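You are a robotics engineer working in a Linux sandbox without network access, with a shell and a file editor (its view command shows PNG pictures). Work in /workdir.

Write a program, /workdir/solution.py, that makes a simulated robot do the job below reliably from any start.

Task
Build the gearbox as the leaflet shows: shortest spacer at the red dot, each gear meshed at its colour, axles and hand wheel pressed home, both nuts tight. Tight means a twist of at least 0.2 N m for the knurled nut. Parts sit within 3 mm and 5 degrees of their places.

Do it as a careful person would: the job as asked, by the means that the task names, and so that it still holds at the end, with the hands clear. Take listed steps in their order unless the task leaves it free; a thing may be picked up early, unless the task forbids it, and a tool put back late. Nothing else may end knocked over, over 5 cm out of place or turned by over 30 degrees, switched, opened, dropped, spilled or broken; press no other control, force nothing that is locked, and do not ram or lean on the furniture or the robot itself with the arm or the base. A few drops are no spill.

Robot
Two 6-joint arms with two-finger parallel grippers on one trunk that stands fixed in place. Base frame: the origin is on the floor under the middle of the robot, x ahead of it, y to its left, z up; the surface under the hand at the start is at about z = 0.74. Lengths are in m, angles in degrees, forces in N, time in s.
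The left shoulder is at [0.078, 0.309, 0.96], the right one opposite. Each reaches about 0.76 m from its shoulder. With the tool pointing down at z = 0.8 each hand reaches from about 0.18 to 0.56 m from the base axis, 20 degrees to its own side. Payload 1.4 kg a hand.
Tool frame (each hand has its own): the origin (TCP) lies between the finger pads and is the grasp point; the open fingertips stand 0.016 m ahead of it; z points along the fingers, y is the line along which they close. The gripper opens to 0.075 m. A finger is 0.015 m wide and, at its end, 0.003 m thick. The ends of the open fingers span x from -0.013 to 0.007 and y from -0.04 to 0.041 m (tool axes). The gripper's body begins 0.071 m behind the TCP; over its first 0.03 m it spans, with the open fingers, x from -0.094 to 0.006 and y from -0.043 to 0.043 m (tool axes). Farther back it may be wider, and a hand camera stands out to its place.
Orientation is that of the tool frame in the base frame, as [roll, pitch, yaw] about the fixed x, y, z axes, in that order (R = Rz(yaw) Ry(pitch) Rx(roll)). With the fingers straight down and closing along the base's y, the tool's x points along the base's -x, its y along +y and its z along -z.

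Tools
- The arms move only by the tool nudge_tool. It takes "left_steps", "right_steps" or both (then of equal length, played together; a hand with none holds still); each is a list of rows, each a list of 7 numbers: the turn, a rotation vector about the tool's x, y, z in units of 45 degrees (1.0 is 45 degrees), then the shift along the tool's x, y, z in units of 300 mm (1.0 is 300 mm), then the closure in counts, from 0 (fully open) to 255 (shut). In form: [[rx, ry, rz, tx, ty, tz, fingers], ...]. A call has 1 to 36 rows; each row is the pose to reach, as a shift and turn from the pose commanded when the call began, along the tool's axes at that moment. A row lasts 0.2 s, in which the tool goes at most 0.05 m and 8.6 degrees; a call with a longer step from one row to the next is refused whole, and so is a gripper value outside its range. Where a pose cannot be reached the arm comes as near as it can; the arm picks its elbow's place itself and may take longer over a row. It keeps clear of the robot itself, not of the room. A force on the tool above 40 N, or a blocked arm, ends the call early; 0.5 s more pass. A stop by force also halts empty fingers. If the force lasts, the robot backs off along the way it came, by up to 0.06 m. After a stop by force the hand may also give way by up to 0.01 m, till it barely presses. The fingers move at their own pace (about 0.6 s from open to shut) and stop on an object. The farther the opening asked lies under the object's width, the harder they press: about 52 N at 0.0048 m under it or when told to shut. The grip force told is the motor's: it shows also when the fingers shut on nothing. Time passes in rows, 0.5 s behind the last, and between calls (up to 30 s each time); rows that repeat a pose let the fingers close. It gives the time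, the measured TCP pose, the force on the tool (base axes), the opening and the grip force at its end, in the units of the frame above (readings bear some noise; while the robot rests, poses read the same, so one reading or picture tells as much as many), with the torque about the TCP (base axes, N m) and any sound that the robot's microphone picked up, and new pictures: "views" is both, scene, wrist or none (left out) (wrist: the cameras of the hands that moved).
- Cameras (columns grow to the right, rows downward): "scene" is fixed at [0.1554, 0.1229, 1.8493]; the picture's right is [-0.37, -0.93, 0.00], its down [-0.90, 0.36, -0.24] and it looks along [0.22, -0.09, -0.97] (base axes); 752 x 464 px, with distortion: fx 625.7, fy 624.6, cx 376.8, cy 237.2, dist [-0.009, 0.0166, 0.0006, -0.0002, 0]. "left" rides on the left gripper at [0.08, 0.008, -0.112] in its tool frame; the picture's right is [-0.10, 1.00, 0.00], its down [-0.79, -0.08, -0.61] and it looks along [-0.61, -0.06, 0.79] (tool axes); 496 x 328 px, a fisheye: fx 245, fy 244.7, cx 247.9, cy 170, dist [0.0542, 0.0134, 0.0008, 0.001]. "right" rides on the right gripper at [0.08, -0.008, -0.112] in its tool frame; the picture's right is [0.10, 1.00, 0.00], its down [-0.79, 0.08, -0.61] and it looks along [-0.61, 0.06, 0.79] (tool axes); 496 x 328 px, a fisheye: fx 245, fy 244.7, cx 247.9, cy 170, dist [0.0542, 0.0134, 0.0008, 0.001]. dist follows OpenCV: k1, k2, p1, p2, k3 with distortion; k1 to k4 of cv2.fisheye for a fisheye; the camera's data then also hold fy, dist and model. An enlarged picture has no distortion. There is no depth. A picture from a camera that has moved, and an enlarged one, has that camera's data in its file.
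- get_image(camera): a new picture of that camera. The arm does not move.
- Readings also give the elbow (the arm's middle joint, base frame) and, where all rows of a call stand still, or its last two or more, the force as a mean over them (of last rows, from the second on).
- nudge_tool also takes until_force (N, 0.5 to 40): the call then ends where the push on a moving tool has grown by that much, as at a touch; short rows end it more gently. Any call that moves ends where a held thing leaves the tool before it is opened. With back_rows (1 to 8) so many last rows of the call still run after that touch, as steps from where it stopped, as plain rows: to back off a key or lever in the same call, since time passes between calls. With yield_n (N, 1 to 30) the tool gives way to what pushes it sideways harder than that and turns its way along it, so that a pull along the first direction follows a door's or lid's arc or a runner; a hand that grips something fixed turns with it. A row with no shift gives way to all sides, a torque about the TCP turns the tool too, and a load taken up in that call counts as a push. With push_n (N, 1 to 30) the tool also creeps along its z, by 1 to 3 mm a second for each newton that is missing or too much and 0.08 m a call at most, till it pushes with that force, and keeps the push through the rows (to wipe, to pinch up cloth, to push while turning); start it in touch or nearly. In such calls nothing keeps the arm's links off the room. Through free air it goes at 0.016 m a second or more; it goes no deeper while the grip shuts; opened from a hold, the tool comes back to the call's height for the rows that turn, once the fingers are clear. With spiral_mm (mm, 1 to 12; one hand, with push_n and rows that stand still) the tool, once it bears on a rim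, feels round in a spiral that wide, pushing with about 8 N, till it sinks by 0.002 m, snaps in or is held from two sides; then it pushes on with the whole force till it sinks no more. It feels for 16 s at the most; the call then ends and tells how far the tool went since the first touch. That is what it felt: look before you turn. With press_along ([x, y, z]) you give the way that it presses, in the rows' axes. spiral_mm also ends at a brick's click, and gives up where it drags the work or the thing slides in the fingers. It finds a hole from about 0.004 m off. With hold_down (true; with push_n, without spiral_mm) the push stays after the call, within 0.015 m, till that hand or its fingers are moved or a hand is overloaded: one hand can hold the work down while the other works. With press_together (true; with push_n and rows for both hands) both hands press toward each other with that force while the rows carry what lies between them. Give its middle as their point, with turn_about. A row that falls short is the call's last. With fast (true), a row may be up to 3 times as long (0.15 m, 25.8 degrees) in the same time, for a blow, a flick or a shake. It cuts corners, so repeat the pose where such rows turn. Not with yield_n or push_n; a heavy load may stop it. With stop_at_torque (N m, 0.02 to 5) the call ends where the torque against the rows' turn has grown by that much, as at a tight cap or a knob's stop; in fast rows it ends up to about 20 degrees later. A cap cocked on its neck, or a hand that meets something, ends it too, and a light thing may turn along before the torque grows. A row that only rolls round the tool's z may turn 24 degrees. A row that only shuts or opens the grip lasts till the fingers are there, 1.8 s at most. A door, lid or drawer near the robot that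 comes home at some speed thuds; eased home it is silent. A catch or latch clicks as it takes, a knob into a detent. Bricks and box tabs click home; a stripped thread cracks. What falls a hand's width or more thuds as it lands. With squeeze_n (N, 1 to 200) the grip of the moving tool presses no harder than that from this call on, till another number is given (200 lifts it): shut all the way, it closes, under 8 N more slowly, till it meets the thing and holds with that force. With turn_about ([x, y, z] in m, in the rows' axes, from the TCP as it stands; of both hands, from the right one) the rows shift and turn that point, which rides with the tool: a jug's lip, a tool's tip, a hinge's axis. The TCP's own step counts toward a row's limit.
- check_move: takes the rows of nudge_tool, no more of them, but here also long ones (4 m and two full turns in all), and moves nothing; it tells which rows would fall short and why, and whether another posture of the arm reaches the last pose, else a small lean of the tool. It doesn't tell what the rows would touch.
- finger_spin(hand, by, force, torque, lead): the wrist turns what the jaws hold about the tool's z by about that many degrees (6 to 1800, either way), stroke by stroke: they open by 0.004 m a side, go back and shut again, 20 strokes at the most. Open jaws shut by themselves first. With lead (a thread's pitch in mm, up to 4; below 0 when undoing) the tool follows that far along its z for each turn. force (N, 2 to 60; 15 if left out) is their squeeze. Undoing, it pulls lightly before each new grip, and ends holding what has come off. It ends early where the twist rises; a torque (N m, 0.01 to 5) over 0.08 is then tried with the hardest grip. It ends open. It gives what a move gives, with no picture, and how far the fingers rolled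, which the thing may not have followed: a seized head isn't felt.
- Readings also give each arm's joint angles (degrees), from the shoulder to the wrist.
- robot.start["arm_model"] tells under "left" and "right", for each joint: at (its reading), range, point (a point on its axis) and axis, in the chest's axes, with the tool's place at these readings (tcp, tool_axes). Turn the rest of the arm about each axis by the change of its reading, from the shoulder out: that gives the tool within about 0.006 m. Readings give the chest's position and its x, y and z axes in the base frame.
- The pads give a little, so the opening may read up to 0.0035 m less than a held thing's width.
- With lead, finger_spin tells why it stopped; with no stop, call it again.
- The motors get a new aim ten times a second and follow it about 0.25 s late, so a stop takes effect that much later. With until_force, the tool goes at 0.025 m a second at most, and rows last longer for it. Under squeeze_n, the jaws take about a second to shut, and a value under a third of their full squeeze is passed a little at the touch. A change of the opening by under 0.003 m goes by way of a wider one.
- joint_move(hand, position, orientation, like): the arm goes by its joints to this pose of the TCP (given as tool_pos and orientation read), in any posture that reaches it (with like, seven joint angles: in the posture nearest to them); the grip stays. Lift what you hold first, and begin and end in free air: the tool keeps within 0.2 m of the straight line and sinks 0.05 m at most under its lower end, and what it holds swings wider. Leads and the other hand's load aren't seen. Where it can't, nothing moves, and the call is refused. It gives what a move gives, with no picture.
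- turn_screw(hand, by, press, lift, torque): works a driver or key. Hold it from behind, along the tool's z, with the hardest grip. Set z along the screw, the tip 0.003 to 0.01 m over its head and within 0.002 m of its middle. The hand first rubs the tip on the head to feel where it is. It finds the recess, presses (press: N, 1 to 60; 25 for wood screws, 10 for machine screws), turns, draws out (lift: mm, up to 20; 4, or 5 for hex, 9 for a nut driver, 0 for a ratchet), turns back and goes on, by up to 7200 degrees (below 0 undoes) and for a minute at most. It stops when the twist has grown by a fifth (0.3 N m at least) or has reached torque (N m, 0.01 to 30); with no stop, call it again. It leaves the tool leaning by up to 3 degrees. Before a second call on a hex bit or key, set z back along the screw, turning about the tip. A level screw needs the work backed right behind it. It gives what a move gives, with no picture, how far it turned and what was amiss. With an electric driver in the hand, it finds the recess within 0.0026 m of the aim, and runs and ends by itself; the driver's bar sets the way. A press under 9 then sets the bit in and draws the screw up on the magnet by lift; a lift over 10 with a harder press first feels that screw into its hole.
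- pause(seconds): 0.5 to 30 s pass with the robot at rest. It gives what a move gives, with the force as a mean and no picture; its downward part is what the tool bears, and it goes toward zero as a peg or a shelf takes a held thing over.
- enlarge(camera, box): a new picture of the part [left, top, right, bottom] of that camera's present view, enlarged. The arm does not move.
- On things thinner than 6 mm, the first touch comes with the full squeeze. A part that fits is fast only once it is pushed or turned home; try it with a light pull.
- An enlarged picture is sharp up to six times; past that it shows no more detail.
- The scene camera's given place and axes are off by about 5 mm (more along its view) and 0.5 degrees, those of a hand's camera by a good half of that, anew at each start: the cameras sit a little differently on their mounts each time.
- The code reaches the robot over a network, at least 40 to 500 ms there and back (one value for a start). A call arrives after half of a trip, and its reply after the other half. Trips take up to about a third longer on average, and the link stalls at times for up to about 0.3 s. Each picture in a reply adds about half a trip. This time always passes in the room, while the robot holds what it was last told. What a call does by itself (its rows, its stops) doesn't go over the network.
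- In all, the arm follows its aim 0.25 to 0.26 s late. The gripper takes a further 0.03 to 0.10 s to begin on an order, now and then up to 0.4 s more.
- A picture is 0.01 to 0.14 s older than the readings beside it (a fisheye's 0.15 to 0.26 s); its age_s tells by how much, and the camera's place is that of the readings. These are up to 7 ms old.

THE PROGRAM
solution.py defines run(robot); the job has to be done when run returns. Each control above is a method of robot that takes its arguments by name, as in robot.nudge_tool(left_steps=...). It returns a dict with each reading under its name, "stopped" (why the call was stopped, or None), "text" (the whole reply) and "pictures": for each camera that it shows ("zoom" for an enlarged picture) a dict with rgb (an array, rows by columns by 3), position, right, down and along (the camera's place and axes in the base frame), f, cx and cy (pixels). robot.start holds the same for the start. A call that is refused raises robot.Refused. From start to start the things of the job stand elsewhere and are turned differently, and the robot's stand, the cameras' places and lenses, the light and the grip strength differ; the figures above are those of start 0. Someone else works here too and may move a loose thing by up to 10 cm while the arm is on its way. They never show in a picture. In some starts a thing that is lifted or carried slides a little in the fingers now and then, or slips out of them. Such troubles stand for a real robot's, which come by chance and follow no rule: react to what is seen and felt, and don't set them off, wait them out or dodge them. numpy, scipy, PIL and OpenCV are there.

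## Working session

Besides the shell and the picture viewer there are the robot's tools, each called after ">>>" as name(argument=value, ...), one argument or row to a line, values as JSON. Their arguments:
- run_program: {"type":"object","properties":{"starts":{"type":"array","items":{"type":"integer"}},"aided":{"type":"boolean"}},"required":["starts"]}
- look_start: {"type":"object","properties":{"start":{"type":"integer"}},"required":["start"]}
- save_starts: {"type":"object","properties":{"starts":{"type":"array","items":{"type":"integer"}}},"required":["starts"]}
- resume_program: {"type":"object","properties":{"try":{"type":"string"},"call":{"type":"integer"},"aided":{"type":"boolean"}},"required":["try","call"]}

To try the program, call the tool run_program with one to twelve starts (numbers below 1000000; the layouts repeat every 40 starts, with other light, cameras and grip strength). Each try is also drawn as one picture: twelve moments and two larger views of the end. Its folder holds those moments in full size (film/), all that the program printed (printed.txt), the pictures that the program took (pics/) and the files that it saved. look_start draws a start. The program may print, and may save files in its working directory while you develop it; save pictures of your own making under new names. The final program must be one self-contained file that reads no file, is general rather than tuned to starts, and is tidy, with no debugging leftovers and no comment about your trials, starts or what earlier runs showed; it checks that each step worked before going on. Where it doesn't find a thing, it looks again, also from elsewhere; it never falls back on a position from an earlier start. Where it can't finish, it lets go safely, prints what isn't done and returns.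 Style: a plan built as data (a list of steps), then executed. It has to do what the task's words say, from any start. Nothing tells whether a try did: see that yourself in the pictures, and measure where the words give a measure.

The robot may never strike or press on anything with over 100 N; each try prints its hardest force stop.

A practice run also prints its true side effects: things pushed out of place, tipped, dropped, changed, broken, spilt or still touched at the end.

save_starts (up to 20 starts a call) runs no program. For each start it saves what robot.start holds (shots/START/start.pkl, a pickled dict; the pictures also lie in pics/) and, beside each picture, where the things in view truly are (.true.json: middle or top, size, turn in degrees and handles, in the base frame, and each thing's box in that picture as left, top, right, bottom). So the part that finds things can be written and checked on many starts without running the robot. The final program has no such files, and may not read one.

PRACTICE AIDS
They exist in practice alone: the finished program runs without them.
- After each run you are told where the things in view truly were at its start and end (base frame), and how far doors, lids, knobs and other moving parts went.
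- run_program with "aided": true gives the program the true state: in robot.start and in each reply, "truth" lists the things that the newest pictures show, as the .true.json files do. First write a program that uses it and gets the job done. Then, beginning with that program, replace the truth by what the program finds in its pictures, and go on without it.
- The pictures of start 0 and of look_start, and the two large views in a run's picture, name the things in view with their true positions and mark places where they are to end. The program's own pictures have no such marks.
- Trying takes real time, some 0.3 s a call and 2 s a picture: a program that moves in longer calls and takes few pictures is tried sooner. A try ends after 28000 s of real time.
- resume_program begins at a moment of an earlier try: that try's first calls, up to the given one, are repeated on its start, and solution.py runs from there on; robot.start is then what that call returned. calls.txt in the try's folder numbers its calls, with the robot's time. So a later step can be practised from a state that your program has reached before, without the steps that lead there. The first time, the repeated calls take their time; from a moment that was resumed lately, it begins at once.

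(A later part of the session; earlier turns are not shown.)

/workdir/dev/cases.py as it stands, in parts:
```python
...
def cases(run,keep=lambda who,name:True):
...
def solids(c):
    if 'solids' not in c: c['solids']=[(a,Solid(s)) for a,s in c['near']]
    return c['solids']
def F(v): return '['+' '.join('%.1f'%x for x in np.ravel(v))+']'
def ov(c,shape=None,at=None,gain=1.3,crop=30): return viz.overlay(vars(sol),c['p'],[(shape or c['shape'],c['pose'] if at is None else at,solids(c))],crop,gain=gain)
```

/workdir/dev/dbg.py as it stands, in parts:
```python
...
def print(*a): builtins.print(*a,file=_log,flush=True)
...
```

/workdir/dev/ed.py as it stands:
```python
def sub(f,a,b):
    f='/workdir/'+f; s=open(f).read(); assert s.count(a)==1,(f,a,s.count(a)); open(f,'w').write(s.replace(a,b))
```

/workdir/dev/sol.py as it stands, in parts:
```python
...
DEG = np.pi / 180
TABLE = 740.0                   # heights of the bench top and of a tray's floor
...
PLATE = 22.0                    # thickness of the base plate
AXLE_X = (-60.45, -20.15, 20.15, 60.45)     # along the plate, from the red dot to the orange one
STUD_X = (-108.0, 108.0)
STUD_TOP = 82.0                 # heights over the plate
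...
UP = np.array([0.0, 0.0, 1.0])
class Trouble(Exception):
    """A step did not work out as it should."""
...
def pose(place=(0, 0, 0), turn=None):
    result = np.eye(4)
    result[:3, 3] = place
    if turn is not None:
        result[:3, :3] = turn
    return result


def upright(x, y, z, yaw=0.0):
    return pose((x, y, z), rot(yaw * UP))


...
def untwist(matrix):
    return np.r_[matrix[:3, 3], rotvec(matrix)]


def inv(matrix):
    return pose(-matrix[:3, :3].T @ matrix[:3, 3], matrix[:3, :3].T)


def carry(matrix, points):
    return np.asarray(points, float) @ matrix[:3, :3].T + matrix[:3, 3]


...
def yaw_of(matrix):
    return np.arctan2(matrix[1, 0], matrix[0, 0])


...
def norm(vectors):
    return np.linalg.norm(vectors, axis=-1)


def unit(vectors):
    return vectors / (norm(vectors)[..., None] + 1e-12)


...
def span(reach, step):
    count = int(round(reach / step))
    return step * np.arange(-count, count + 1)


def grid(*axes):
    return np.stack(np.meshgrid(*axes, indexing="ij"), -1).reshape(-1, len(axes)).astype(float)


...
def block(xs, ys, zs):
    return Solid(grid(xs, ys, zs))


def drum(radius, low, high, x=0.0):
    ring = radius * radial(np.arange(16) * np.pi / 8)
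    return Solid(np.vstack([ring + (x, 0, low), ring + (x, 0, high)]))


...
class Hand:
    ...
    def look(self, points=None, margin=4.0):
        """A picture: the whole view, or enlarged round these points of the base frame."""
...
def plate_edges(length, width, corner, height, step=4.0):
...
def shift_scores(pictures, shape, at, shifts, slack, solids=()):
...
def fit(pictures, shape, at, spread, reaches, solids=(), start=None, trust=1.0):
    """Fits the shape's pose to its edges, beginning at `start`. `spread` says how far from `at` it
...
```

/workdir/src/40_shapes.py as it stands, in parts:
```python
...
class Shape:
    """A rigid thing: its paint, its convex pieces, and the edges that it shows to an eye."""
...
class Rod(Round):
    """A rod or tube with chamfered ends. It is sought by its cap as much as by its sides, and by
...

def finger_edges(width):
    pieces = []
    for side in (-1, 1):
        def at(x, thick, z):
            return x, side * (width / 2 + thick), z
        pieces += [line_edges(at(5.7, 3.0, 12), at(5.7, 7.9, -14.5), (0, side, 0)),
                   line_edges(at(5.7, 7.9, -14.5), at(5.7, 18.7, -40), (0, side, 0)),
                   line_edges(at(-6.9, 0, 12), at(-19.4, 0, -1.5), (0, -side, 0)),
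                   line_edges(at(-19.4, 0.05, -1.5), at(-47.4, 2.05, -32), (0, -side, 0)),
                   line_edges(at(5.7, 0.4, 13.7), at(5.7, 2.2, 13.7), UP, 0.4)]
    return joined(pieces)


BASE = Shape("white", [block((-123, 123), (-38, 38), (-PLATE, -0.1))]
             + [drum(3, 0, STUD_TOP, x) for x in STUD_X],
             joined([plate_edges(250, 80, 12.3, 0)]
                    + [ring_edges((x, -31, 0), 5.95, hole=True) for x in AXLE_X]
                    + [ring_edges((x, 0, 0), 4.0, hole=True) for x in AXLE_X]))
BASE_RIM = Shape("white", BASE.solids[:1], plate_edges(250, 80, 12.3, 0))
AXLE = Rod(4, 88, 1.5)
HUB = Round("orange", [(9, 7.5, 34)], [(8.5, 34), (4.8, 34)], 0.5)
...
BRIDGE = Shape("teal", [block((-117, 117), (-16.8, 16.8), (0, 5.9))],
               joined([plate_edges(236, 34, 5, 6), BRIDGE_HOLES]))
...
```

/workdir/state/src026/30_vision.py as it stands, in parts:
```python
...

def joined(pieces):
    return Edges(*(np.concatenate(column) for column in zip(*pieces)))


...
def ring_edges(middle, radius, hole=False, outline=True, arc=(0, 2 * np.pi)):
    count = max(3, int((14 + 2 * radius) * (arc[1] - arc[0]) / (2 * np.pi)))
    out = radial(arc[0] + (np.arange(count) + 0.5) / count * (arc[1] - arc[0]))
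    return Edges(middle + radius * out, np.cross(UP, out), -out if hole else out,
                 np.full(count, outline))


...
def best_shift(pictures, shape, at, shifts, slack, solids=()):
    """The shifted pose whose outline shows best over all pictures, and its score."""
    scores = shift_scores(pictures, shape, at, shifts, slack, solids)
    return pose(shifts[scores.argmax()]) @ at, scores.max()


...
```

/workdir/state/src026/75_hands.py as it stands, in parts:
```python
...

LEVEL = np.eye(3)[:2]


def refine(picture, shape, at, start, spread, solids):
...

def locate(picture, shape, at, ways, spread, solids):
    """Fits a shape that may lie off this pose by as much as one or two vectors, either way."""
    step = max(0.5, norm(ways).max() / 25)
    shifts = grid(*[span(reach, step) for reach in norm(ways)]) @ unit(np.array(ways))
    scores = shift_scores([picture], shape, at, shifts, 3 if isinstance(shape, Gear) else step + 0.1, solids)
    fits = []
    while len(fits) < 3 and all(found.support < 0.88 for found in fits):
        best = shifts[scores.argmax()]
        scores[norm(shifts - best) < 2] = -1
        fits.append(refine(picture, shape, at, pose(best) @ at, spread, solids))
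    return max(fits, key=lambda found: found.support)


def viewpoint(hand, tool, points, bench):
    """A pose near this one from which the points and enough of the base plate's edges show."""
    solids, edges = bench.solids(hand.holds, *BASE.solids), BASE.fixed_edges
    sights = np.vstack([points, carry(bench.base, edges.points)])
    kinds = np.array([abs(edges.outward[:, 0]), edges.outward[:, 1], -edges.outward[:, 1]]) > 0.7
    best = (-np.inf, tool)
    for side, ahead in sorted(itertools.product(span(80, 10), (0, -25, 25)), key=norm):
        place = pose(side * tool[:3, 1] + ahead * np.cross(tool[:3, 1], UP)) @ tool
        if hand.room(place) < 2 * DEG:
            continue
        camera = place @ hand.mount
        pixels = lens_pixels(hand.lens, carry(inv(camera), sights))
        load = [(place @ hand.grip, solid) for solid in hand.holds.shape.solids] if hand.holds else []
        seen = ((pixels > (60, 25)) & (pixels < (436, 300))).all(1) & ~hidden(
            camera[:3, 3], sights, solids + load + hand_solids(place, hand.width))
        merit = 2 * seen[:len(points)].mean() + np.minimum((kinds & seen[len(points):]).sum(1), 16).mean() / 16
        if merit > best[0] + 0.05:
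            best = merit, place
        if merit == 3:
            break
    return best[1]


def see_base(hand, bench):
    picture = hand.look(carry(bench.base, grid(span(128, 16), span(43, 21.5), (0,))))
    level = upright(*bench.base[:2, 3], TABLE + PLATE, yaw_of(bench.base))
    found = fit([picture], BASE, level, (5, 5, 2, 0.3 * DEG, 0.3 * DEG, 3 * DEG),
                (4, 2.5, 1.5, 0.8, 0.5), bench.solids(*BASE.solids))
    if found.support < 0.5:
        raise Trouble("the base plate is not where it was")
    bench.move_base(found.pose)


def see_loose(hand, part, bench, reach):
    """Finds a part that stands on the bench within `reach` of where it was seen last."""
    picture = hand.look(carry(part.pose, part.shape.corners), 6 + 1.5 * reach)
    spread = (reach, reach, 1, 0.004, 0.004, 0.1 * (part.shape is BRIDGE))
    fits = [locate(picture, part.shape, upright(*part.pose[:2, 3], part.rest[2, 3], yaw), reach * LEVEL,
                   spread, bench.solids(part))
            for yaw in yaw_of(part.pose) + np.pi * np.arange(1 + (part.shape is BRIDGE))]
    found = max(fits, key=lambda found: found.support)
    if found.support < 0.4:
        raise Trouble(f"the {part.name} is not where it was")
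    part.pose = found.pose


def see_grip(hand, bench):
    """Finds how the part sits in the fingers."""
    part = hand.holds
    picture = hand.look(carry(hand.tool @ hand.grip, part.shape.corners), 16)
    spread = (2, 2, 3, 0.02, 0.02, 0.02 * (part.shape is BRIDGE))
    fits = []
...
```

```bash
cd /workdir; cat dev/t_loc.py dev/cases.py dev/mkcases.py dev/ed.py dev/build.py; cat dev/rec.py dev/dbg.py dev/x_full.py
```

```text
from cases import *
from collections import defaultdict
R=defaultdict(list); ims=[]
for c in cases(sys.argv[1],lambda w,n:w==sys.argv[2] and (len(sys.argv)<4 or n in sys.argv[3:])):
    p,sh,at=c['p'],c['shape'],c['at']
    if c['who']=='see_loose':
        reach=c['spread'][0]; f=locate(p,sh,at,np.diag([reach,reach,2]),c['spread'],solids(c))
    elif c['who']=='see_seated':
        f=locate(p,sh,at,[14*UP,2*p.tool[:3,1]],(1,1,9,.015,.015,0),solids(c))
    else: f=locate(p,sh,at,c['ways'],c['spread'],solids(c))
    d=f.pose[:3,3]-at[:3,3]; R[c['name']].append((c['sup'],f.support,d[2],c['pose'][2,3]-at[2,3]))
    if f.support<.6 or (c['who']=='see_seated' and abs(d[2])>1.2):
        print(c['id'],c['name'],'%.2f -> %.2f'%(c['sup'],f.support),F(d)); im=cv2.resize(ov(c,at=f.pose),(380,380),interpolation=cv2.INTER_AREA); cv2.putText(im,f"{c['id'][4:]} {f.support:.2f}",(3,20),0,.6,(255,0,255),2)
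        if c['sup']>.19: ims.append(im)
for k in sorted(R): a=np.array(R[k]); a=a[a[:,1]>.3]; print(k,len(a),'sup %.2f -> %.2f'%tuple(a[:,:2].mean(0)),'z %.2f sd %.2f (was %.2f)'%(a[:,2].mean(),a[:,2].std(),a[:,3].std()))
if ims: viz.grid(ims[:15],5,'/tmp/%s.png'%sys.argv[2])
import sys,pickle,glob; sys.path.insert(0,'/workdir/dev')
import sol
from sol import *
import viz
np.set_printoptions(precision=2,suppress=True,linewidth=200); cv2.setNumThreads(1)
def cases(run,keep=lambda who,name:True):
    for f in sorted(glob.glob(f'/workdir/state/cases_{run}.pkl')):
        st,L=pickle.load(open(f,'rb'))
        class R: start=st
        for first,best,lens,truth in L:
            n,who,c,hn,err,white,read,width,sn,at,ways,spread,near,_,_=first
            if not keep(who,sn): continue
            h=Hand(R,hn); h.error,h.white,h.read,h.width=err,white,read,width; h.read_mount=inv(read)@camera_pose(lens); h.robot=h.reply=None
            yield dict(id=f.split('cases_')[1][:-4].replace('start','')+':%d'%best[0],n=best[0],who=who,p=Picture(lens,h),name=sn,shape=KINDS[sn].shape if sn in KINDS else getattr(sol,sn,None),at=at,ways=ways,spread=spread,near=near,pose=best[-2],sup=best[-1],truth=truth)
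def solids(c):
    if 'solids' not in c: c['solids']=[(a,Solid(s)) for a,s in c['near']]
    return c['solids']
def F(v): return '['+' '.join('%.1f'%x for x in np.ravel(v))+']'
def ov(c,shape=None,at=None,gain=1.3,crop=30): return viz.overlay(vars(sol),c['p'],[(shape or c['shape'],c['pose'] if at is None else at,solids(c))],crop,gain=gain)
import sys,pickle,os; sys.path.insert(0,'/workdir/dev')
from replay import load
for d in sys.argv[1:]:
    st,C=load(d); o=sum(1 for _ in open(f'/workdir/runs/{d}/calls.txt'))-len(C); f=open(f'/workdir/runs/{d}/locate.pkl','rb'); out={}
    while True:
        try: r=pickle.load(f)
        except EOFError: break
        c=r[2]
        if c not in out: lens=C[c-1-o][2]['pictures']; out[c]=[r,r,lens.get('zoom') or lens[r[3]],C[c-1-o][2].get('truth')]
        elif r[-1]>out[c][1][-1]: out[c][1]=r
    pickle.dump((st,list(out.values())),open(f'/workdir/state/cases_{d}.pkl','wb'))
def sub(f,a,b):
    f='/workdir/'+f; s=open(f).read(); assert s.count(a)==1,(f,a,s.count(a)); open(f,'w').write(s.replace(a,b))
import glob,sys
src=''.join(open(f).read() for f in sorted(glob.glob('/workdir/src/*.py'))).rstrip('\n')+'\n'
open('/workdir/dev/sol.py','w').write(src)
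if len(sys.argv)>1:
    if sys.argv[1]=='final': open('/workdir/solution.py','w').write(src)
    else: open('/workdir/solution.py','w').write(src+'\n\n'+''.join(open('/workdir/dev/'+f).read() for f in sys.argv[1:]))
import pickle, time
class Recorder:
    def __init__(s,robot):
        s.robot=robot; s.start=robot.start; s.Refused=robot.Refused; s.f=open('calls.pkl','wb'); s.n=0; s.truth=robot.start.get('truth')
        pickle.dump(robot.start,s.f)
    def __getattr__(s,name):
        def call(**k):
            s.n+=1
            try: r=getattr(s.robot,name)(**k)
            except s.Refused as e:
                pickle.dump((name,k,str(e)),s.f); s.f.flush(); raise
            pickle.dump((name,k,r),s.f); s.f.flush(); s.truth=r.get('truth',s.truth); return r
        return call
import sys; sys.path.insert(0,'/workdir/dev')
import viz, builtins, traceback
from PIL import Image as _I
_n=[0]; _log=open('log.txt','w')
def print(*a): builtins.print(*a,file=_log,flush=True)
def SN(shape): return next((k for k,v in KINDS.items() if v.shape is shape),None) or next((k for k,v in globals().items() if v is shape),'?')
def show(p,shape,f,solids):
    im=viz.overlay(globals(),p,[(shape,f.pose,solids)],25,gain=1.4); im=cv2.resize(im,(500,500),interpolation=cv2.INTER_AREA)
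    cv2.putText(im,f'{_n[0]} c{p.hand.robot.n} {f.support:.2f}',(3,22),0,.8,(255,0,255),2); _I.fromarray(im).save(f'v{_n[0]:03d}.jpg',quality=88); _n[0]+=1
def P6(m): t=untwist(m); return np.r_[t[:3],t[3:]/DEG]
def F(v): return '['+' '.join('%.1f'%x for x in np.ravel(v))+']'
_loc=open('locate.pkl','wb'); _locate=locate
def locate(p,shape,at,ways,spread,solids):
    f=_locate(p,shape,at,ways,spread,solids); who=sys._getframe(1).f_code.co_name
    near=[(a,s.corners) for a,s in solids if norm(a[:2,3]-at[:2,3])<200]
    pickle.dump((_n[0],who,p.hand.robot.n,p.hand.name,p.hand.error,p.hand.white,p.read,p.width,SN(shape),at,ways,spread,near,f.pose,f.support),_loc); _loc.flush()
    print(f'   v{_n[0]} {who} {SN(shape)} {f.support:.2f}',F(f.pose[:3,3]-at[:3,3]),F(rotvec(f.pose@inv(at))/DEG)); show(p,shape,f,solids); return f
_fit=fit
def fit(pictures,shape,at,spread,reaches,solids=(),*a,**k):
    f=_fit(pictures,shape,at,spread,reaches,solids,*a,**k)
    if sys._getframe(1).f_code.co_name=='see_base':
        print(f'   v{_n[0]} base {f.support:.2f}',F(f.pose[:3,3]-at[:3,3]),F(rotvec(f.pose@inv(at))/DEG)); show(pictures[0],shape,f,solids)
    return f
def TR(robot,name,near):
    c=[t for t in robot.truth or [] if name in t['name']]
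    if not c: return None
    t=min(c,key=lambda t:norm(1000*np.array(t['centre'][:2])-near[:2,3])); return 'T'+str([round(1000*v) for v in t['centre'][:2]+t['foot_top_z']]+[t['tilt'],t['yaw']])
def extra(r): return [l for l in r['text'].split('\n') if not l.startswith(('left_','right_','chest','time','left j','right j'))]
NM={'12 mm spacer':'shortest spacer','24 mm spacer':'short spacer','36 mm spacer':'long spacer','48 mm spacer':'longest spacer'}
def TP(robot,part): return TR(robot,NM.get(part.name,part.name.replace(' gear',' gearbox gear')),part.pose)
def OFF(s): return F(rot(-s.hand.bearing(s.seat[:3,3])*UP)@s.seat[:3,:3]@s.offset[:3,3])+(F(rotvec(s.offset)/DEG) if s.part.shape is BRIDGE else '')
_go=Mounting.go
def go(s,*h,**k):
    try: _go(s,*h,**k)
    finally: print(f'  c{s.hand.robot.n} go',F(h),'off',OFF(s),'F',F(s.hand.force),s.hand.reply['stopped'] or '',*extra(s.hand.reply))
Mounting.go=go

def _consts():
    G=globals(); d={k:v for k,v in G.items() if isinstance(v,(type,Shape)) and not k.startswith('_')}
    for k,v in KINDS.items(): d['K'+k]=v; d['S'+k]=v.shape
    return d
def checkpoint(job,robot,i):
    ids={id(v):k for k,v in _consts().items()}; ids[id(robot)]='robot'
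    class P(pickle.Pickler):
        def persistent_id(s,o): return ids.get(id(o))
    with open(f'ck{i}.pkl','wb') as f: P(f).dump((job,robot.n))
def restore(d,i,robot):
    C=_consts(); C['robot']=robot
    class U(pickle.Unpickler):
        def persistent_load(s,k): return C[k]
    job,robot.n=U(open(f'/workdir/runs/{d}/ck{i}.pkl','rb')).load(); return job
_tt=Screwing.turn_to
def tt(s,*a,**k):
    r=_tt(s,*a,**k); h=s.hand
    if 'stop_at_torque' in k: print(f'  c{h.robot.n} stroke {h.name} %.0f yaw %.0f'%(s.lean/DEG,(s.yaw-s.middle)/DEG),'w %.1f'%h.width,'off',F(h.tool[:3,3]-s.hold(s.yaw)[:3,3]),'F',F(h.force),'M',h.reply[h.name+'_moment'][2],*[e[:50] for e in extra(h.reply)])
    return r
Screwing.turn_to=tt
_pick=pick
def pick(r,b):
    print(f' c{r.hand.robot.n} pick',r.part.name,F(r.part.pose[:2,3]),r.hand.name,'cost %.1f lean %.0f yaws %.0f %.0f drop %d high %d'%(r.cost,r.lean/DEG,r.pick_yaw/DEG,r.place_yaw/DEG,r.drop,r.high)); _pick(r,b); print('  width %.1f'%r.hand.width)
_carry_out=Job.carry_out
def carry_out(job,step):
    robot=job.hands[0].robot; i=PLAN.index(step); checkpoint(job,robot,i)
    print(f'== step {i} call {robot.n} t {max(h.reply["time"] for h in job.hands)} real {time.time()-_t0:.0f}',step.part)
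    _carry_out(job,step); print(' RESULT',TP(robot,job.bench.mounted(step)),'base',TR(robot,'base',job.bench.base))
Job.carry_out=carry_out; _t0=time.time()
_run=run
def run(robot):
    robot=Recorder(robot)
    try: _run(robot)
    except Exception: print(traceback.format_exc())
    robot.get_image(camera='scene'); print('END',robot.n,round(time.time()-_t0))
```

```bash
cd /workdir; cat > /tmp/e1.py <<'EOF'
import sys; sys.path.insert(0,'/workdir/dev')
from ed import sub
f='src/75_hands.py'
s=open('/workdir/'+f).read()
a=s[s.index('def locate('):s.index('def viewpoint(')]
sub(f,a,'''def locate(picture, shape, at, ways, spread, solids):
    """Fits a shape that may lie off this pose by as much as each of the vectors, either way."""
    step = max(0.5, norm(ways).max() / 25)
    shifts = grid(*[span(reach, step) for reach in norm(ways)]) @ unit(np.array(ways))
    slack = 3 if isinstance(shape, Gear) else step + 0.1
    scores = shift_scores([picture], shape, at, shifts, slack, solids) \\
        - 0.005 * norm(shifts / spread[:3]) ** 2
    best = None
    for good_enough in [0.88] * 2 + [0.6] * 6:
        shift = shifts[scores.argmax()]
        scores[norm(shifts - shift) < 2] = -1
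        found = refine(picture, shape, at, pose(shift) @ at, spread, solids)
        if best is None or found.support > best.support:
            best = found
        if best.support > good_enough:
            break
    return best


''')
EOF
python3 /tmp/e1.py; python3 dev/build.py; cd dev; export OMP_NUM_THREADS=1; (time python3 t_loc.py '026*' see_loose > /tmp/l1.txt) 2>/tmp/l1t.txt & (time python3 t_loc.py '026*' see_seated > /tmp/l2.txt; python3 t_loc.py '026*' see_grip > /tmp/l3.txt) ; wait; cat /tmp/l1.txt /tmp/l1t.txt /tmp/l2.txt /tmp/l3.txt
```

```text
026_10:162 hand wheel 0.00 -> 0.00 [0.0 0.0 0.0]
026_3:84 orange gear 0.02 -> 0.02 [-13.7 10.3 -0.1]
026_4:75 green gear 0.00 -> 0.03 [0.6 -1.4 0.0]
026_7:91 green gear 0.11 -> 0.11 [6.9 -11.4 -0.2]
026_9:60 red gear 0.24 -> 0.24 [-4.2 -11.9 1.1]
12 mm spacer 26 sup 0.85 -> 0.85 z -0.19 sd 0.44 (was 0.43)
24 mm spacer 29 sup 0.79 -> 0.80 z 0.13 sd 0.53 (was 0.53)
36 mm spacer 26 sup 0.82 -> 0.82 z -0.35 sd 0.33 (was 0.33)
48 mm spacer 26 sup 0.84 -> 0.84 z -0.25 sd 0.36 (was 0.36)
axle 115 sup 0.92 -> 0.92 z -0.43 sd 0.49 (was 0.48)
blue gear 28 sup 0.90 -> 0.91 z 0.07 sd 0.80 (was 0.77)
bridge 33 sup 0.85 -> 0.90 z -0.22 sd 0.38 (was 0.39)
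green gear 31 sup 0.96 -> 0.96 z -0.17 sd 0.49 (was 0.48)
hand wheel 19 sup 0.80 -> 0.84 z -0.05 sd 0.75 (was 0.77)
nut 65 sup 0.74 -> 0.79 z -0.23 sd 0.77 (was 0.98)
orange gear 31 sup 0.71 -> 0.84 z -0.32 sd 0.89 (was 0.72)
pillar 62 sup 0.83 -> 0.84 z -0.38 sd 0.61 (was 0.59)
red gear 28 sup 0.96 -> 0.96 z -0.15 sd 0.81 (was 0.81)

real	1m8.132s
user	1m3.151s
sys	0m4.770s
026_1:99 pillar 0.43 -> 0.41 [0.3 0.2 -0.1]
026_1:163 nut 0.84 -> 0.77 [1.5 0.5 -2.9]
026_10:6 axle 0.92 -> 0.91 [0.6 -0.5 -1.4]
026_10:13 axle 0.92 -> 0.92 [0.6 -0.4 -1.3]
026_10:20 axle 0.90 -> 0.90 [0.4 -0.3 -1.2]
026_10:27 axle 0.87 -> 0.88 [0.6 -0.4 -1.2]
026_10:131 pillar 0.50 -> 0.84 [0.6 2.2 -2.2]
026_10:170 hand wheel 0.15 -> 0.25 [1.3 0.2 2.8]
026_10:172 hand wheel 0.18 -> 0.25 [1.0 0.2 2.4]
026_10:174 hand wheel 0.17 -> 0.22 [1.2 0.6 4.6]
026_10:176 hand wheel 0.10 -> 0.19 [1.5 -1.0 1.6]
026_10:178 hand wheel 0.14 -> 0.13 [0.3 -0.4 5.4]
026_10:180 hand wheel 0.13 -> 0.18 [0.0 -0.9 2.4]
026_10:182 hand wheel 0.10 -> 0.14 [1.5 -1.0 1.8]
026_10:184 hand wheel 0.12 -> 0.15 [1.5 0.6 3.1]
026_10:186 hand wheel 0.13 -> 0.16 [0.6 -0.2 2.0]
026_10:188 hand wheel 0.10 -> 0.20 [1.7 -1.1 1.7]
026_10:190 hand wheel 0.14 -> 0.17 [-0.6 0.4 6.7]
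026_10:192 hand wheel 0.09 -> 0.20 [0.8 -1.0 1.7]
026_11:81 green gear 0.44 -> 0.52 [2.2 -0.9 -1.6]
026_11:102 pillar 0.49 -> 0.54 [-0.2 0.4 -0.2]
026_2:6 axle 0.85 -> 0.85 [0.5 -0.3 -1.3]
026_2:16 axle 0.84 -> 0.85 [0.5 -0.4 -1.5]
026_2:24 axle 0.84 -> 0.86 [0.6 -0.4 -1.3]
026_2:31 axle 0.89 -> 0.88 [0.5 -0.5 -1.4]
026_2:45 24 mm spacer 0.83 -> 0.86 [0.4 0.6 -1.4]
026_2:52 36 mm spacer 0.71 -> 0.71 [0.3 0.5 -1.4]
026_2:59 48 mm spacer 0.85 -> 0.87 [0.7 -0.4 -1.5]
026_4:104 pillar 0.47 -> 0.53 [0.3 0.2 0.5]
026_4:158 hand wheel 0.11 -> 0.12 [0.4 -0.2 9.8]
026_4:160 hand wheel 0.08 -> 0.10 [1.9 0.2 4.1]
026_4:162 hand wheel 0.11 -> 0.11 [-0.1 0.3 1.9]
026_4:164 hand wheel 0.13 -> 0.13 [0.4 -0.7 0.7]
026_4:166 hand wheel 0.10 -> 0.11 [-0.6 0.2 6.6]
026_4:168 hand wheel 0.10 -> 0.15 [0.8 -1.1 0.1]
026_4:170 hand wheel 0.07 -> 0.13 [1.0 -1.4 0.7]
026_4:172 hand wheel 0.08 -> 0.11 [0.4 -0.4 6.5]
026_4:174 hand wheel 0.11 -> 0.09 [0.2 -0.9 -0.7]
026_5:93 green gear 0.61 -> 0.90 [2.0 -0.2 2.0]
026_7:126 pillar 0.24 -> 0.70 [1.4 -1.8 -4.5]
026_7:130 pillar 0.60 -> 0.60 [-0.5 0.1 -1.3]
026_8:15 axle 0.87 -> 0.88 [0.6 -0.3 -1.5]
026_8:22 axle 0.90 -> 0.92 [0.7 -0.4 -1.6]
026_8:29 axle 0.86 -> 0.88 [0.6 -0.5 -1.7]
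026_8:76 48 mm spacer 0.85 -> 0.85 [0.1 -0.5 -1.5]
12 mm spacer 12 sup 0.81 -> 0.82 z -0.12 sd 0.50 (was 0.62)
24 mm spacer 12 sup 0.81 -> 0.81 z -0.50 sd 0.36 (was 0.41)
36 mm spacer 12 sup 0.83 -> 0.83 z -0.65 sd 0.46 (was 0.53)
48 mm spacer 12 sup 0.84 -> 0.85 z -0.63 sd 0.48 (was 0.42)
axle 48 sup 0.91 -> 0.91 z -0.65 sd 0.47 (was 0.43)
blue gear 12 sup 0.92 -> 0.92 z 0.15 sd 0.17 (was 0.16)
bridge 13 sup 0.84 -> 0.89 z -0.13 sd 0.26 (was 0.82)
green gear 13 sup 0.88 -> 0.91 z 0.20 sd 0.76 (was 0.83)
hand wheel 7 sup 0.71 -> 0.83 z 0.14 sd 0.29 (was 0.38)
nut 21 sup 0.74 -> 0.72 z -0.46 sd 0.64 (was 0.50)
orange gear 12 sup 0.70 -> 0.79 z 0.25 sd 0.36 (was 0.44)
pillar 26 sup 0.71 -> 0.76 z -0.42 sd 1.00 (was 1.51)
red gear 12 sup 0.91 -> 0.91 z 0.28 sd 0.28 (was 0.26)
026_3:145 nut 0.60 -> 0.56 [-1.0 0.7 0.2]
026_3:154 nut 0.63 -> 0.56 [-1.0 0.7 0.1]
026_3:172 nut 0.63 -> 0.59 [-1.0 0.7 0.1]
026_9:125 bridge 0.52 -> 0.51 [0.1 -5.3 1.8]
12 mm spacer 12 sup 0.87 -> 0.86 z 0.20 sd 0.44 (was 0.43)
24 mm spacer 12 sup 0.80 -> 0.79 z 0.22 sd 0.32 (was 0.83)
36 mm spacer 12 sup 0.80 -> 0.80 z 0.29 sd 0.42 (was 0.42)
48 mm spacer 13 sup 0.77 -> 0.77 z 0.15 sd 0.32 (was 0.32)
axle 51 sup 0.95 -> 0.95 z -0.07 sd 1.56 (was 1.56)
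blue gear 14 sup 0.87 -> 0.87 z 0.17 sd 0.29 (was 0.29)
bridge 20 sup 0.93 -> 0.93 z 0.14 sd 0.53 (was 0.67)
green gear 12 sup 0.89 -> 0.89 z 0.18 sd 0.30 (was 0.30)
hand wheel 20 sup 0.80 -> 0.83 z 0.83 sd 0.75 (was 0.72)
nut 30 sup 0.74 -> 0.76 z -0.24 sd 0.68 (was 0.34)
orange gear 13 sup 0.66 -> 0.78 z 0.45 sd 0.53 (was 0.62)
pillar 27 sup 0.88 -> 0.88 z -0.14 sd 0.83 (was 0.83)
red gear 16 sup 0.83 -> 0.83 z 0.14 sd 0.45 (was 0.38)
real	0m17.483s
user	0m16.734s
sys	0m0.415s
```

```bash
cd /workdir/dev; cat > t_base.py <<'EOF'
from cases import *
class Plate(Shape):
    def __init__(s,lim,low):
        super().__init__('white',BASE.solids,BASE.fixed_edges); s.lim,s.low=lim,low; s.n=len(plate_edges(250,80,12.3,0).points)
    def all_edges(s,eye):
        e=s.fixed_edges
        facing=(unit(eye-e.points)*e.outward).sum(1)
        narrow=(facing>0)&(facing<s.lim)&(np.arange(len(facing))<s.n)
        return e._replace(points=e.points-narrow[:,None]*s.low*UP)
V={'old':(BASE,2),'z1':(BASE,1),'.3/20':(Plate(.3,20),1),'.3/22':(Plate(.3,22),1),'.15/21':(Plate(.15,21),1),'1/21':(Plate(1,21),1)}
R={k:[] for k in V}; ids=[]
for c in cases('B026*'):
    p,at=c['p'],c['at']; ids.append(c['id']+c['who'])
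    for k,(sh,z) in V.items():
        f=fit([p],sh,at,(5,5,z,.3*DEG,.3*DEG,3*DEG),(4,2.5,1.5,.8,.5),solids(c))
        R[k].append(np.r_[f.support,untwist(inv(at)@f.pose)*(1,1,1,57,57,57)])
pickle.dump((ids,R),open('/tmp/tb.pkl','wb'))
for k,a in R.items():
    a=np.array(a); print(k,len(a),'sup',np.percentile(a[:,0],[0,2,10,50]),'mean',a[:,1:].mean(0),'sd',a[:,1:].std(0))
a=np.array(R['old'])
for i in np.argsort(a[:,0])[:12]: print(ids[i],*[F(100*R[k][i][0])+F(R[k][i][1:4]) for k in R])
EOF
export OMP_NUM_THREADS=1; time python3 t_base.py
```

```text
old 402 sup [0.02 0.61 0.92 0.98] mean [ 0.03  0.02  0.31 -0.    0.01  0.01] sd [1.11 0.91 0.66 0.13 0.14 0.25]
z1 402 sup [0.01 0.63 0.92 0.98] mean [ 0.02  0.02  0.29 -0.01  0.01  0.02] sd [1.11 0.9  0.59 0.13 0.13 0.22]
.3/20 402 sup [0.01 0.74 0.88 0.97] mean [ 0.07 -0.1   0.01  0.12 -0.    0.  ] sd [1.19 1.   0.63 0.38 0.16 0.27]
.3/22 402 sup [0.02 0.67 0.85 0.96] mean [ 0.09 -0.14 -0.05  0.12 -0.01  0.01] sd [1.23 1.05 0.7  0.42 0.2  0.23]
.15/21 402 sup [0.02 0.65 0.91 0.98] mean [ 0.04 -0.06  0.05  0.03  0.    0.03] sd [1.15 0.98 0.6  0.25 0.15 0.29]
1/21 402 sup [0.01 0.72 0.84 0.96] mean [ 0.06 -0.19 -0.06  0.21 -0.02  0.01] sd [1.23 1.13 0.7  0.47 0.2  0.26]
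B026_0:605run [1.7][-0.5 1.6 0.3] [2.2][0.1 -2.8 0.0] [1.3][-1.1 -0.7 -0.0] [2.0][-0.1 -1.9 -0.0] [2.9][1.3 1.8 0.0] [2.6][-1.1 -0.7 -0.0]
B026_0:539run [1.8][2.3 0.4 0.2] [1.4][2.4 1.5 0.1] [2.2][2.4 -0.3 0.0] [2.2][3.0 0.1 0.0] [2.3][2.2 -1.0 -0.0] [1.3][2.7 -1.2 -0.0]
B026_0:572run [2.8][0.3 0.2 -0.0] [2.9][0.4 0.0 0.1] [2.0][-0.3 -1.2 -0.0] [2.0][0.1 0.4 0.0] [2.6][0.9 0.7 0.0] [2.2][0.0 -1.2 -0.0]
B026_4:908see_seated [5.8][2.0 -0.6 -1.2] [11.4][1.9 -0.3 1.5] [6.3][1.9 -0.2 -0.5] [8.3][2.0 -0.6 0.7] [8.9][-0.7 2.9 -0.7] [9.4][1.7 -1.2 0.5]
B026_0:639run [11.7][1.9 0.1 2.1] [11.8][2.7 0.5 1.1] [13.5][3.6 1.2 0.9] [11.5][2.7 0.7 1.1] [11.7][3.0 0.6 1.1] [12.9][3.4 1.4 0.8]
B026_4:872see_seated [43.2][7.4 -4.6 -2.3] [36.9][6.6 -3.2 -0.6] [36.8][6.6 -3.2 -0.6] [36.8][6.6 -3.2 -0.6] [36.8][6.6 -3.2 -0.6] [21.9][-1.3 1.7 -0.0]
B026_0:506run [49.5][0.1 -1.1 0.9] [95.4][-1.2 1.2 0.0] [99.4][-1.2 1.3 -0.1] [99.4][-1.2 1.3 -0.1] [100.0][-1.2 1.3 -0.1] [100.0][-1.2 1.3 -0.1]
B026_10:481see_seated [55.7][1.0 0.4 2.4] [56.7][1.0 0.4 2.4] [96.9][-1.2 1.5 0.7] [94.9][-1.3 1.6 0.7] [96.9][-1.2 1.6 0.7] [97.2][-1.8 1.6 0.5]
B026_4:789see_seated [60.7][0.7 -1.4 1.3] [87.3][-0.2 -0.5 -0.3] [96.7][-0.5 -0.2 -0.6] [96.7][-0.6 -0.2 -0.7] [98.0][-0.6 -0.2 -0.7] [97.8][-0.9 -0.2 -0.8]
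B026_1:415approach [61.7][-0.3 3.1 0.1] [61.7][-0.2 3.0 0.0] [67.2][-0.3 2.4 -0.1] [67.8][0.3 1.7 -0.1] [60.7][-0.2 3.0 0.0] [63.5][0.3 2.0 -0.1]
B026_10:467approach [61.8][-0.3 -1.4 3.2] [90.2][-2.3 -0.5 1.4] [97.6][-3.0 -0.4 1.0] [97.4][-3.5 -0.3 0.8] [95.3][-3.1 -0.3 0.9] [96.9][-3.2 -0.3 0.9]
B026_7:445see_seated [65.2][-0.4 1.4 3.1] [63.0][-0.3 1.4 2.5] [90.4][1.2 -1.9 -0.6] [91.8][1.3 -2.3 -1.1] [85.4][1.2 -2.0 -0.8] [93.4][1.3 -2.1 -0.8]
real	0m56.489s
user	0m56.278s
sys	0m0.172s
```

```bash
cd /workdir/dev; sed -i "s|^V=.*|V={'old':(BASE,2),'.3/18':(Plate(.3,18),1),'.3/16':(Plate(.3,16),1),'.3/14':(Plate(.3,14),1),'1/18':(Plate(1,18),1),'1/16':(Plate(1,16),1)}|" t_base.py; export OMP_NUM_THREADS=1; time python3 t_base.py
```

```text
old 402 sup [0.02 0.61 0.92 0.98] mean [ 0.03  0.02  0.31 -0.    0.01  0.01] sd [1.11 0.91 0.66 0.13 0.14 0.25]
.3/18 402 sup [0.02 0.79 0.92 0.98] mean [ 0.06 -0.08  0.07  0.07  0.    0.02] sd [1.15 0.98 0.58 0.22 0.13 0.29]
.3/16 402 sup [0.02 0.72 0.92 0.98] mean [ 0.03 -0.07  0.14 -0.02  0.02  0.01] sd [1.16 0.92 0.59 0.14 0.13 0.22]
.3/14 402 sup [0.02 0.68 0.89 0.97] mean [ 0.02 -0.01  0.21 -0.09  0.02  0.02] sd [1.16 0.91 0.59 0.27 0.16 0.25]
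1/18 402 sup [0.02 0.69 0.88 0.97] mean [ 0.05 -0.08  0.07  0.11  0.    0.02] sd [1.12 0.98 0.61 0.31 0.15 0.25]
1/16 402 sup [0.02 0.7  0.89 0.98] mean [-0.   -0.05  0.15 -0.05  0.02  0.01] sd [1.12 0.9  0.59 0.17 0.15 0.23]
B026_0:605run [1.7][-0.5 1.6 0.3] [2.0][1.4 0.5 0.0] [2.1][-2.5 -1.1 -0.0] [1.9][0.0 -0.6 -0.1] [2.0][1.4 0.5 0.0] [2.1][-2.5 -1.1 -0.0]
B026_0:539run [1.8][2.3 0.4 0.2] [2.2][2.0 -2.9 -0.1] [2.7][2.1 -2.0 -0.0] [1.9][2.7 2.3 0.0] [2.2][2.0 -2.9 -0.1] [2.7][2.1 -2.0 -0.0]
B026_0:572run [2.8][0.3 0.2 -0.0] [2.1][3.2 -1.8 -0.0] [2.7][3.3 -0.9 0.0] [2.4][3.2 3.0 0.1] [2.1][3.2 -1.8 -0.0] [2.7][3.3 -0.9 0.0]
B026_4:908see_seated [5.8][2.0 -0.6 -1.2] [7.3][-1.1 2.7 -0.8] [9.3][1.4 -1.2 1.6] [8.5][2.0 -0.5 1.0] [7.6][1.8 -1.1 -0.3] [5.9][1.5 -1.8 -0.8]
B026_0:639run [11.7][1.9 0.1 2.1] [8.8][1.5 -1.9 0.7] [12.3][3.5 1.1 0.9] [13.8][3.2 1.0 1.2] [8.8][1.5 -1.9 0.7] [12.3][3.5 1.1 0.9]
B026_4:872see_seated [43.2][7.4 -4.6 -2.3] [36.8][6.6 -3.2 -0.6] [35.6][6.5 -3.0 -0.4] [33.3][7.9 -2.6 0.3] [21.8][-1.3 1.7 -0.0] [21.8][-1.3 1.7 -0.0]
B026_0:506run [49.5][0.1 -1.1 0.9] [99.4][-1.2 1.3 -0.1] [98.8][-1.1 1.2 -0.0] [98.8][-1.1 1.2 0.0] [99.4][-1.2 1.3 -0.1] [98.8][-1.1 1.2 -0.0]
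B026_10:481see_seated [55.7][1.0 0.4 2.4] [97.6][-0.9 1.4 0.8] [97.9][-0.7 1.3 1.0] [97.1][-0.4 1.2 1.1] [92.4][-1.1 1.5 0.8] [98.4][-0.7 1.4 0.9]
B026_4:789see_seated [60.7][0.7 -1.4 1.3] [98.2][-0.4 -0.3 -0.5] [99.4][-0.3 -0.4 -0.4] [98.2][-0.1 -0.6 -0.3] [97.3][-0.7 -0.4 -0.7] [100.0][-0.3 -0.4 -0.4]
B026_1:415approach [61.7][-0.3 3.1 0.1] [80.6][0.3 -1.8 -0.1] [80.5][0.3 -1.4 -0.1] [85.8][0.4 -0.8 -0.1] [80.6][0.3 -1.8 -0.1] [80.5][0.3 -1.4 -0.1]
B026_10:467approach [61.8][-0.3 -1.4 3.2] [96.0][-2.6 -0.4 1.2] [95.6][-2.2 -0.5 1.4] [95.0][-1.6 -0.6 1.7] [96.0][-2.6 -0.4 1.2] [95.6][-2.2 -0.5 1.4]
B026_7:445see_seated [65.2][-0.4 1.4 3.1] [90.4][1.1 -1.6 -0.2] [91.9][1.0 -1.2 0.2] [90.0][0.7 -0.9 0.6] [90.4][1.1 -1.6 -0.2] [91.9][1.0 -1.2 0.2]
real	0m55.682s
user	0m55.528s
sys	0m0.132s
```

```bash
cd /workdir; cat > /tmp/e2.py <<'EOF'
import sys; sys.path.insert(0,'/workdir/dev')
from ed import sub
f='src/40_shapes.py'
s=open('/workdir/'+f).read()
a=s[s.index('BASE = Shape('):s.index('AXLE = Rod(')]
sub(f,a,'''BASE = Plate()
BASE_RIM = Shape("white", BASE.solids[:1], BASE.rim)
''')
sub(f,'def finger_edges(width):','''class Plate(Shape):
    """The base plate. Where a side of it shows as a narrow band, only the lower edge stands out."""

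    def __init__(self):
        self.rim = plate_edges(250, 80, 12.3, 0)
        self.marks = joined([ring_edges((x, y, 0), radius, hole=True)
                             for y, radius in ((-31, 5.95), (0, 4)) for x in AXLE_X])
        solids = [block((-123, 123), (-38, 38), (-PLATE, -0.1))]
        solids += [drum(3, 0, STUD_TOP, x) for x in STUD_X]
        super().__init__("white", solids, joined([self.rim, self.marks]))

    def all_edges(self, eye):
        facing = (unit(eye - self.rim.points) * self.rim.outward).sum(1, keepdims=True)
        lowered = self.rim.points - 16.2 * UP * ((facing > 0) & (facing < 0.3))
        return joined([self.rim._replace(points=lowered), self.marks])


def finger_edges(width):''')
f='src/75_hands.py'
s=open('/workdir/'+f).read()
a=s[s.index('def see_base('):s.index('def see_loose(')]
sub(f,a,'''def see_base(hand, bench):
    """Finds the base plate within some millimetres of where it was seen last."""
    picture, solids = hand.look(carry(bench.base, BASE_FACE)), bench.solids(*BASE.solids)
    level = upright(*bench.base[:2, 3], TABLE + PLATE, yaw_of(bench.base))

    def fit_from(start):
        return fit([picture], BASE, level, (5, 5, 1, 0.3 * DEG, 0.3 * DEG, 3 * DEG),
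                   (4, 2.5, 1.5, 0.8, 0.5), solids, start)
    fits = [fit_from(level)]
    if fits[0].support < 0.8:
        fits += [fit_from(best_shift([picture], BASE, level @ upright(0, 0, 0, yaw),
                                     grid(span(15, 1.5), span(15, 1.5), (0,)), 2, solids)[0])
                 for yaw in span(4.5, 1.5) * DEG]
    found = best_fit(fits)
    if found.support < 0.5:
        raise Trouble("the base plate is not where it was")
    bench.move_base(found.pose)


def follow_base(hand, bench):
    """Corrects the base plate's place by what little shows of it, after a short move of the arm."""
    found = fit([hand.look(carry(bench.base, BASE_FACE))], BASE, bench.base,
                (1.2, 1.2, 0.5) + (0.1 * DEG,) * 3, (2.5, 1.5, 0.8, 0.5), bench.solids(*BASE.solids))
    if found.support > 0.7:
        bench.move_base(found.pose)


''')
sub(f,'LEVEL = np.eye(3)[:2]\n','''LEVEL = np.eye(3)[:2]
BASE_FACE = grid(span(128, 16), span(43, 21.5), (0,))
''')
sub(f,'''    best = None
    for good_enough in [0.88] * 2 + [0.6] * 6:
        shift = shifts[scores.argmax()]
        scores[norm(shifts - shift) < 2] = -1
        found = refine(picture, shape, at, pose(shift) @ at, spread, solids)
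        if best is None or found.support > best.support:
            best = found
        if best.support > good_enough:
            break
    return best
''','''    fits = []
    for good_enough in [0.88] * 2 + [0.6] * 6:
        shift = shifts[scores.argmax()]
        scores[norm(shifts - shift) < 2] = -1
        fits.append(refine(picture, shape, at, pose(shift) @ at, spread, solids))
        if best_fit(fits).support > good_enough:
            break
    return best_fit(fits)
''')
sub(f,'''    fits = [locate(picture, part.shape, upright(*part.pose[:2, 3], part.rest[2, 3], yaw), reach * LEVEL,
                   spread, bench.solids(part))
            for yaw in yaw_of(part.pose) + np.pi * np.arange(1 + (part.shape is BRIDGE))]
    found = max(fits, key=lambda found: found.support)
''','''    found = best_fit(locate(picture, part.shape, upright(*part.pose[:2, 3], part.rest[2, 3], yaw),
                            np.diag([reach, reach, 2]), spread, bench.solids(part))
                     for yaw in yaw_of(part.pose) + np.pi * np.arange(1 + (part.shape is BRIDGE)))
''')
sub(f,"    found = max(fits, key=lambda found: found.support)\n","    found = best_fit(fits)\n")
sub('src/30_vision.py','def joined(pieces):','''def best_fit(fits):
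    return max(fits, key=lambda found: found.support)


def joined(pieces):''')
EOF
python3 /tmp/e2.py; python3 dev/build.py; cd dev; cat > t_base.py <<'EOF'
from cases import *
R=[];ims=[]
for c in cases('B026*'):
    p,at=c['p'],c['at']; S=solids(c)
    class H: look=lambda *a:p
    class B:
        base=at; solids=lambda *a:S
        def move_base(x): B.base=x
    sup=[]; _b=best_fit
    sol.best_fit=lambda f:(sup.append([x.support for x in f]),_b(f))[1]
    try: see_base(H,B)
    except Trouble: pass
    d=untwist(inv(at)@B.base)*(1,1,1,57,57,57); R.append(np.r_[max(sup[0]),d])
    if len(sup[0])>1: print(c['id'],c['who'],np.array(sup[0]),F(d)); ims.append(cv2.resize(ov(c,BASE,B.base),(450,450),interpolation=cv2.INTER_AREA))
a=np.array(R); print(a.mean(0),a.std(0)); viz.grid(ims[:12],4,'/tmp/a.png')
EOF
export OMP_NUM_THREADS=1; time python3 t_base.py
```

```text
B026_0:361 see_seated [0.66 0.97 0.97 0.97 0.97 0.65 0.65 0.65] [-2.0 1.5 0.3 0.1 0.1 -0.3]
B026_0:444 approach [0.73 0.99 0.99 0.99 0.99 0.69 0.68 0.66] [-1.5 1.7 0.5 -0.1 0.1 -0.2]
B026_0:539 run [0.02 0.09 0.13 0.12 0.17 0.12 0.1  0.04] [0.0 0.0 0.0 0.0 0.0 0.0]
B026_0:572 run [0.04 0.09 0.11 0.12 0.14 0.13 0.1  0.1 ] [0.0 0.0 0.0 0.0 0.0 0.0]
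B026_0:605 run [0.02 0.11 0.11 0.12 0.08 0.1  0.12 0.12] [0.0 0.0 0.0 0.0 0.0 0.0]
B026_0:639 run [0.12 0.13 0.15 0.1  0.13 0.09 0.11 0.12] [0.0 0.0 0.0 0.0 0.0 0.0]
B026_1:837 see_seated [0.63 0.46 0.42 0.47 0.45 0.65 0.65 0.66] [-0.7 3.2 0.3 0.0 0.1 1.6]
B026_11:447 approach [0.79 0.68 0.66 0.71 0.79 0.79 0.55 0.55] [-2.3 0.5 -0.4 -0.1 0.1 0.0]
B026_4:872 see_seated [0.36 0.49 0.5  0.51 0.51 0.33 0.33 0.71] [20.9 -16.7 1.3 0.1 -0.1 2.2]
B026_4:908 see_seated [0.05 0.08 0.09 0.1  0.05 0.06 0.11 0.09] [0.0 0.0 0.0 0.0 0.0 0.0]
B026_7:487 approach [0.79 0.73 0.43 0.31 0.76 0.76 0.76 0.47] [-1.1 -1.7 -0.3 -0.0 0.0 -0.1]
[ 0.96  0.05 -0.08  0.14 -0.01  0.01  0.01] [0.1  1.48 1.23 0.55 0.13 0.12 0.23]
real	0m17.738s
user	0m17.560s
sys	0m0.152s
```

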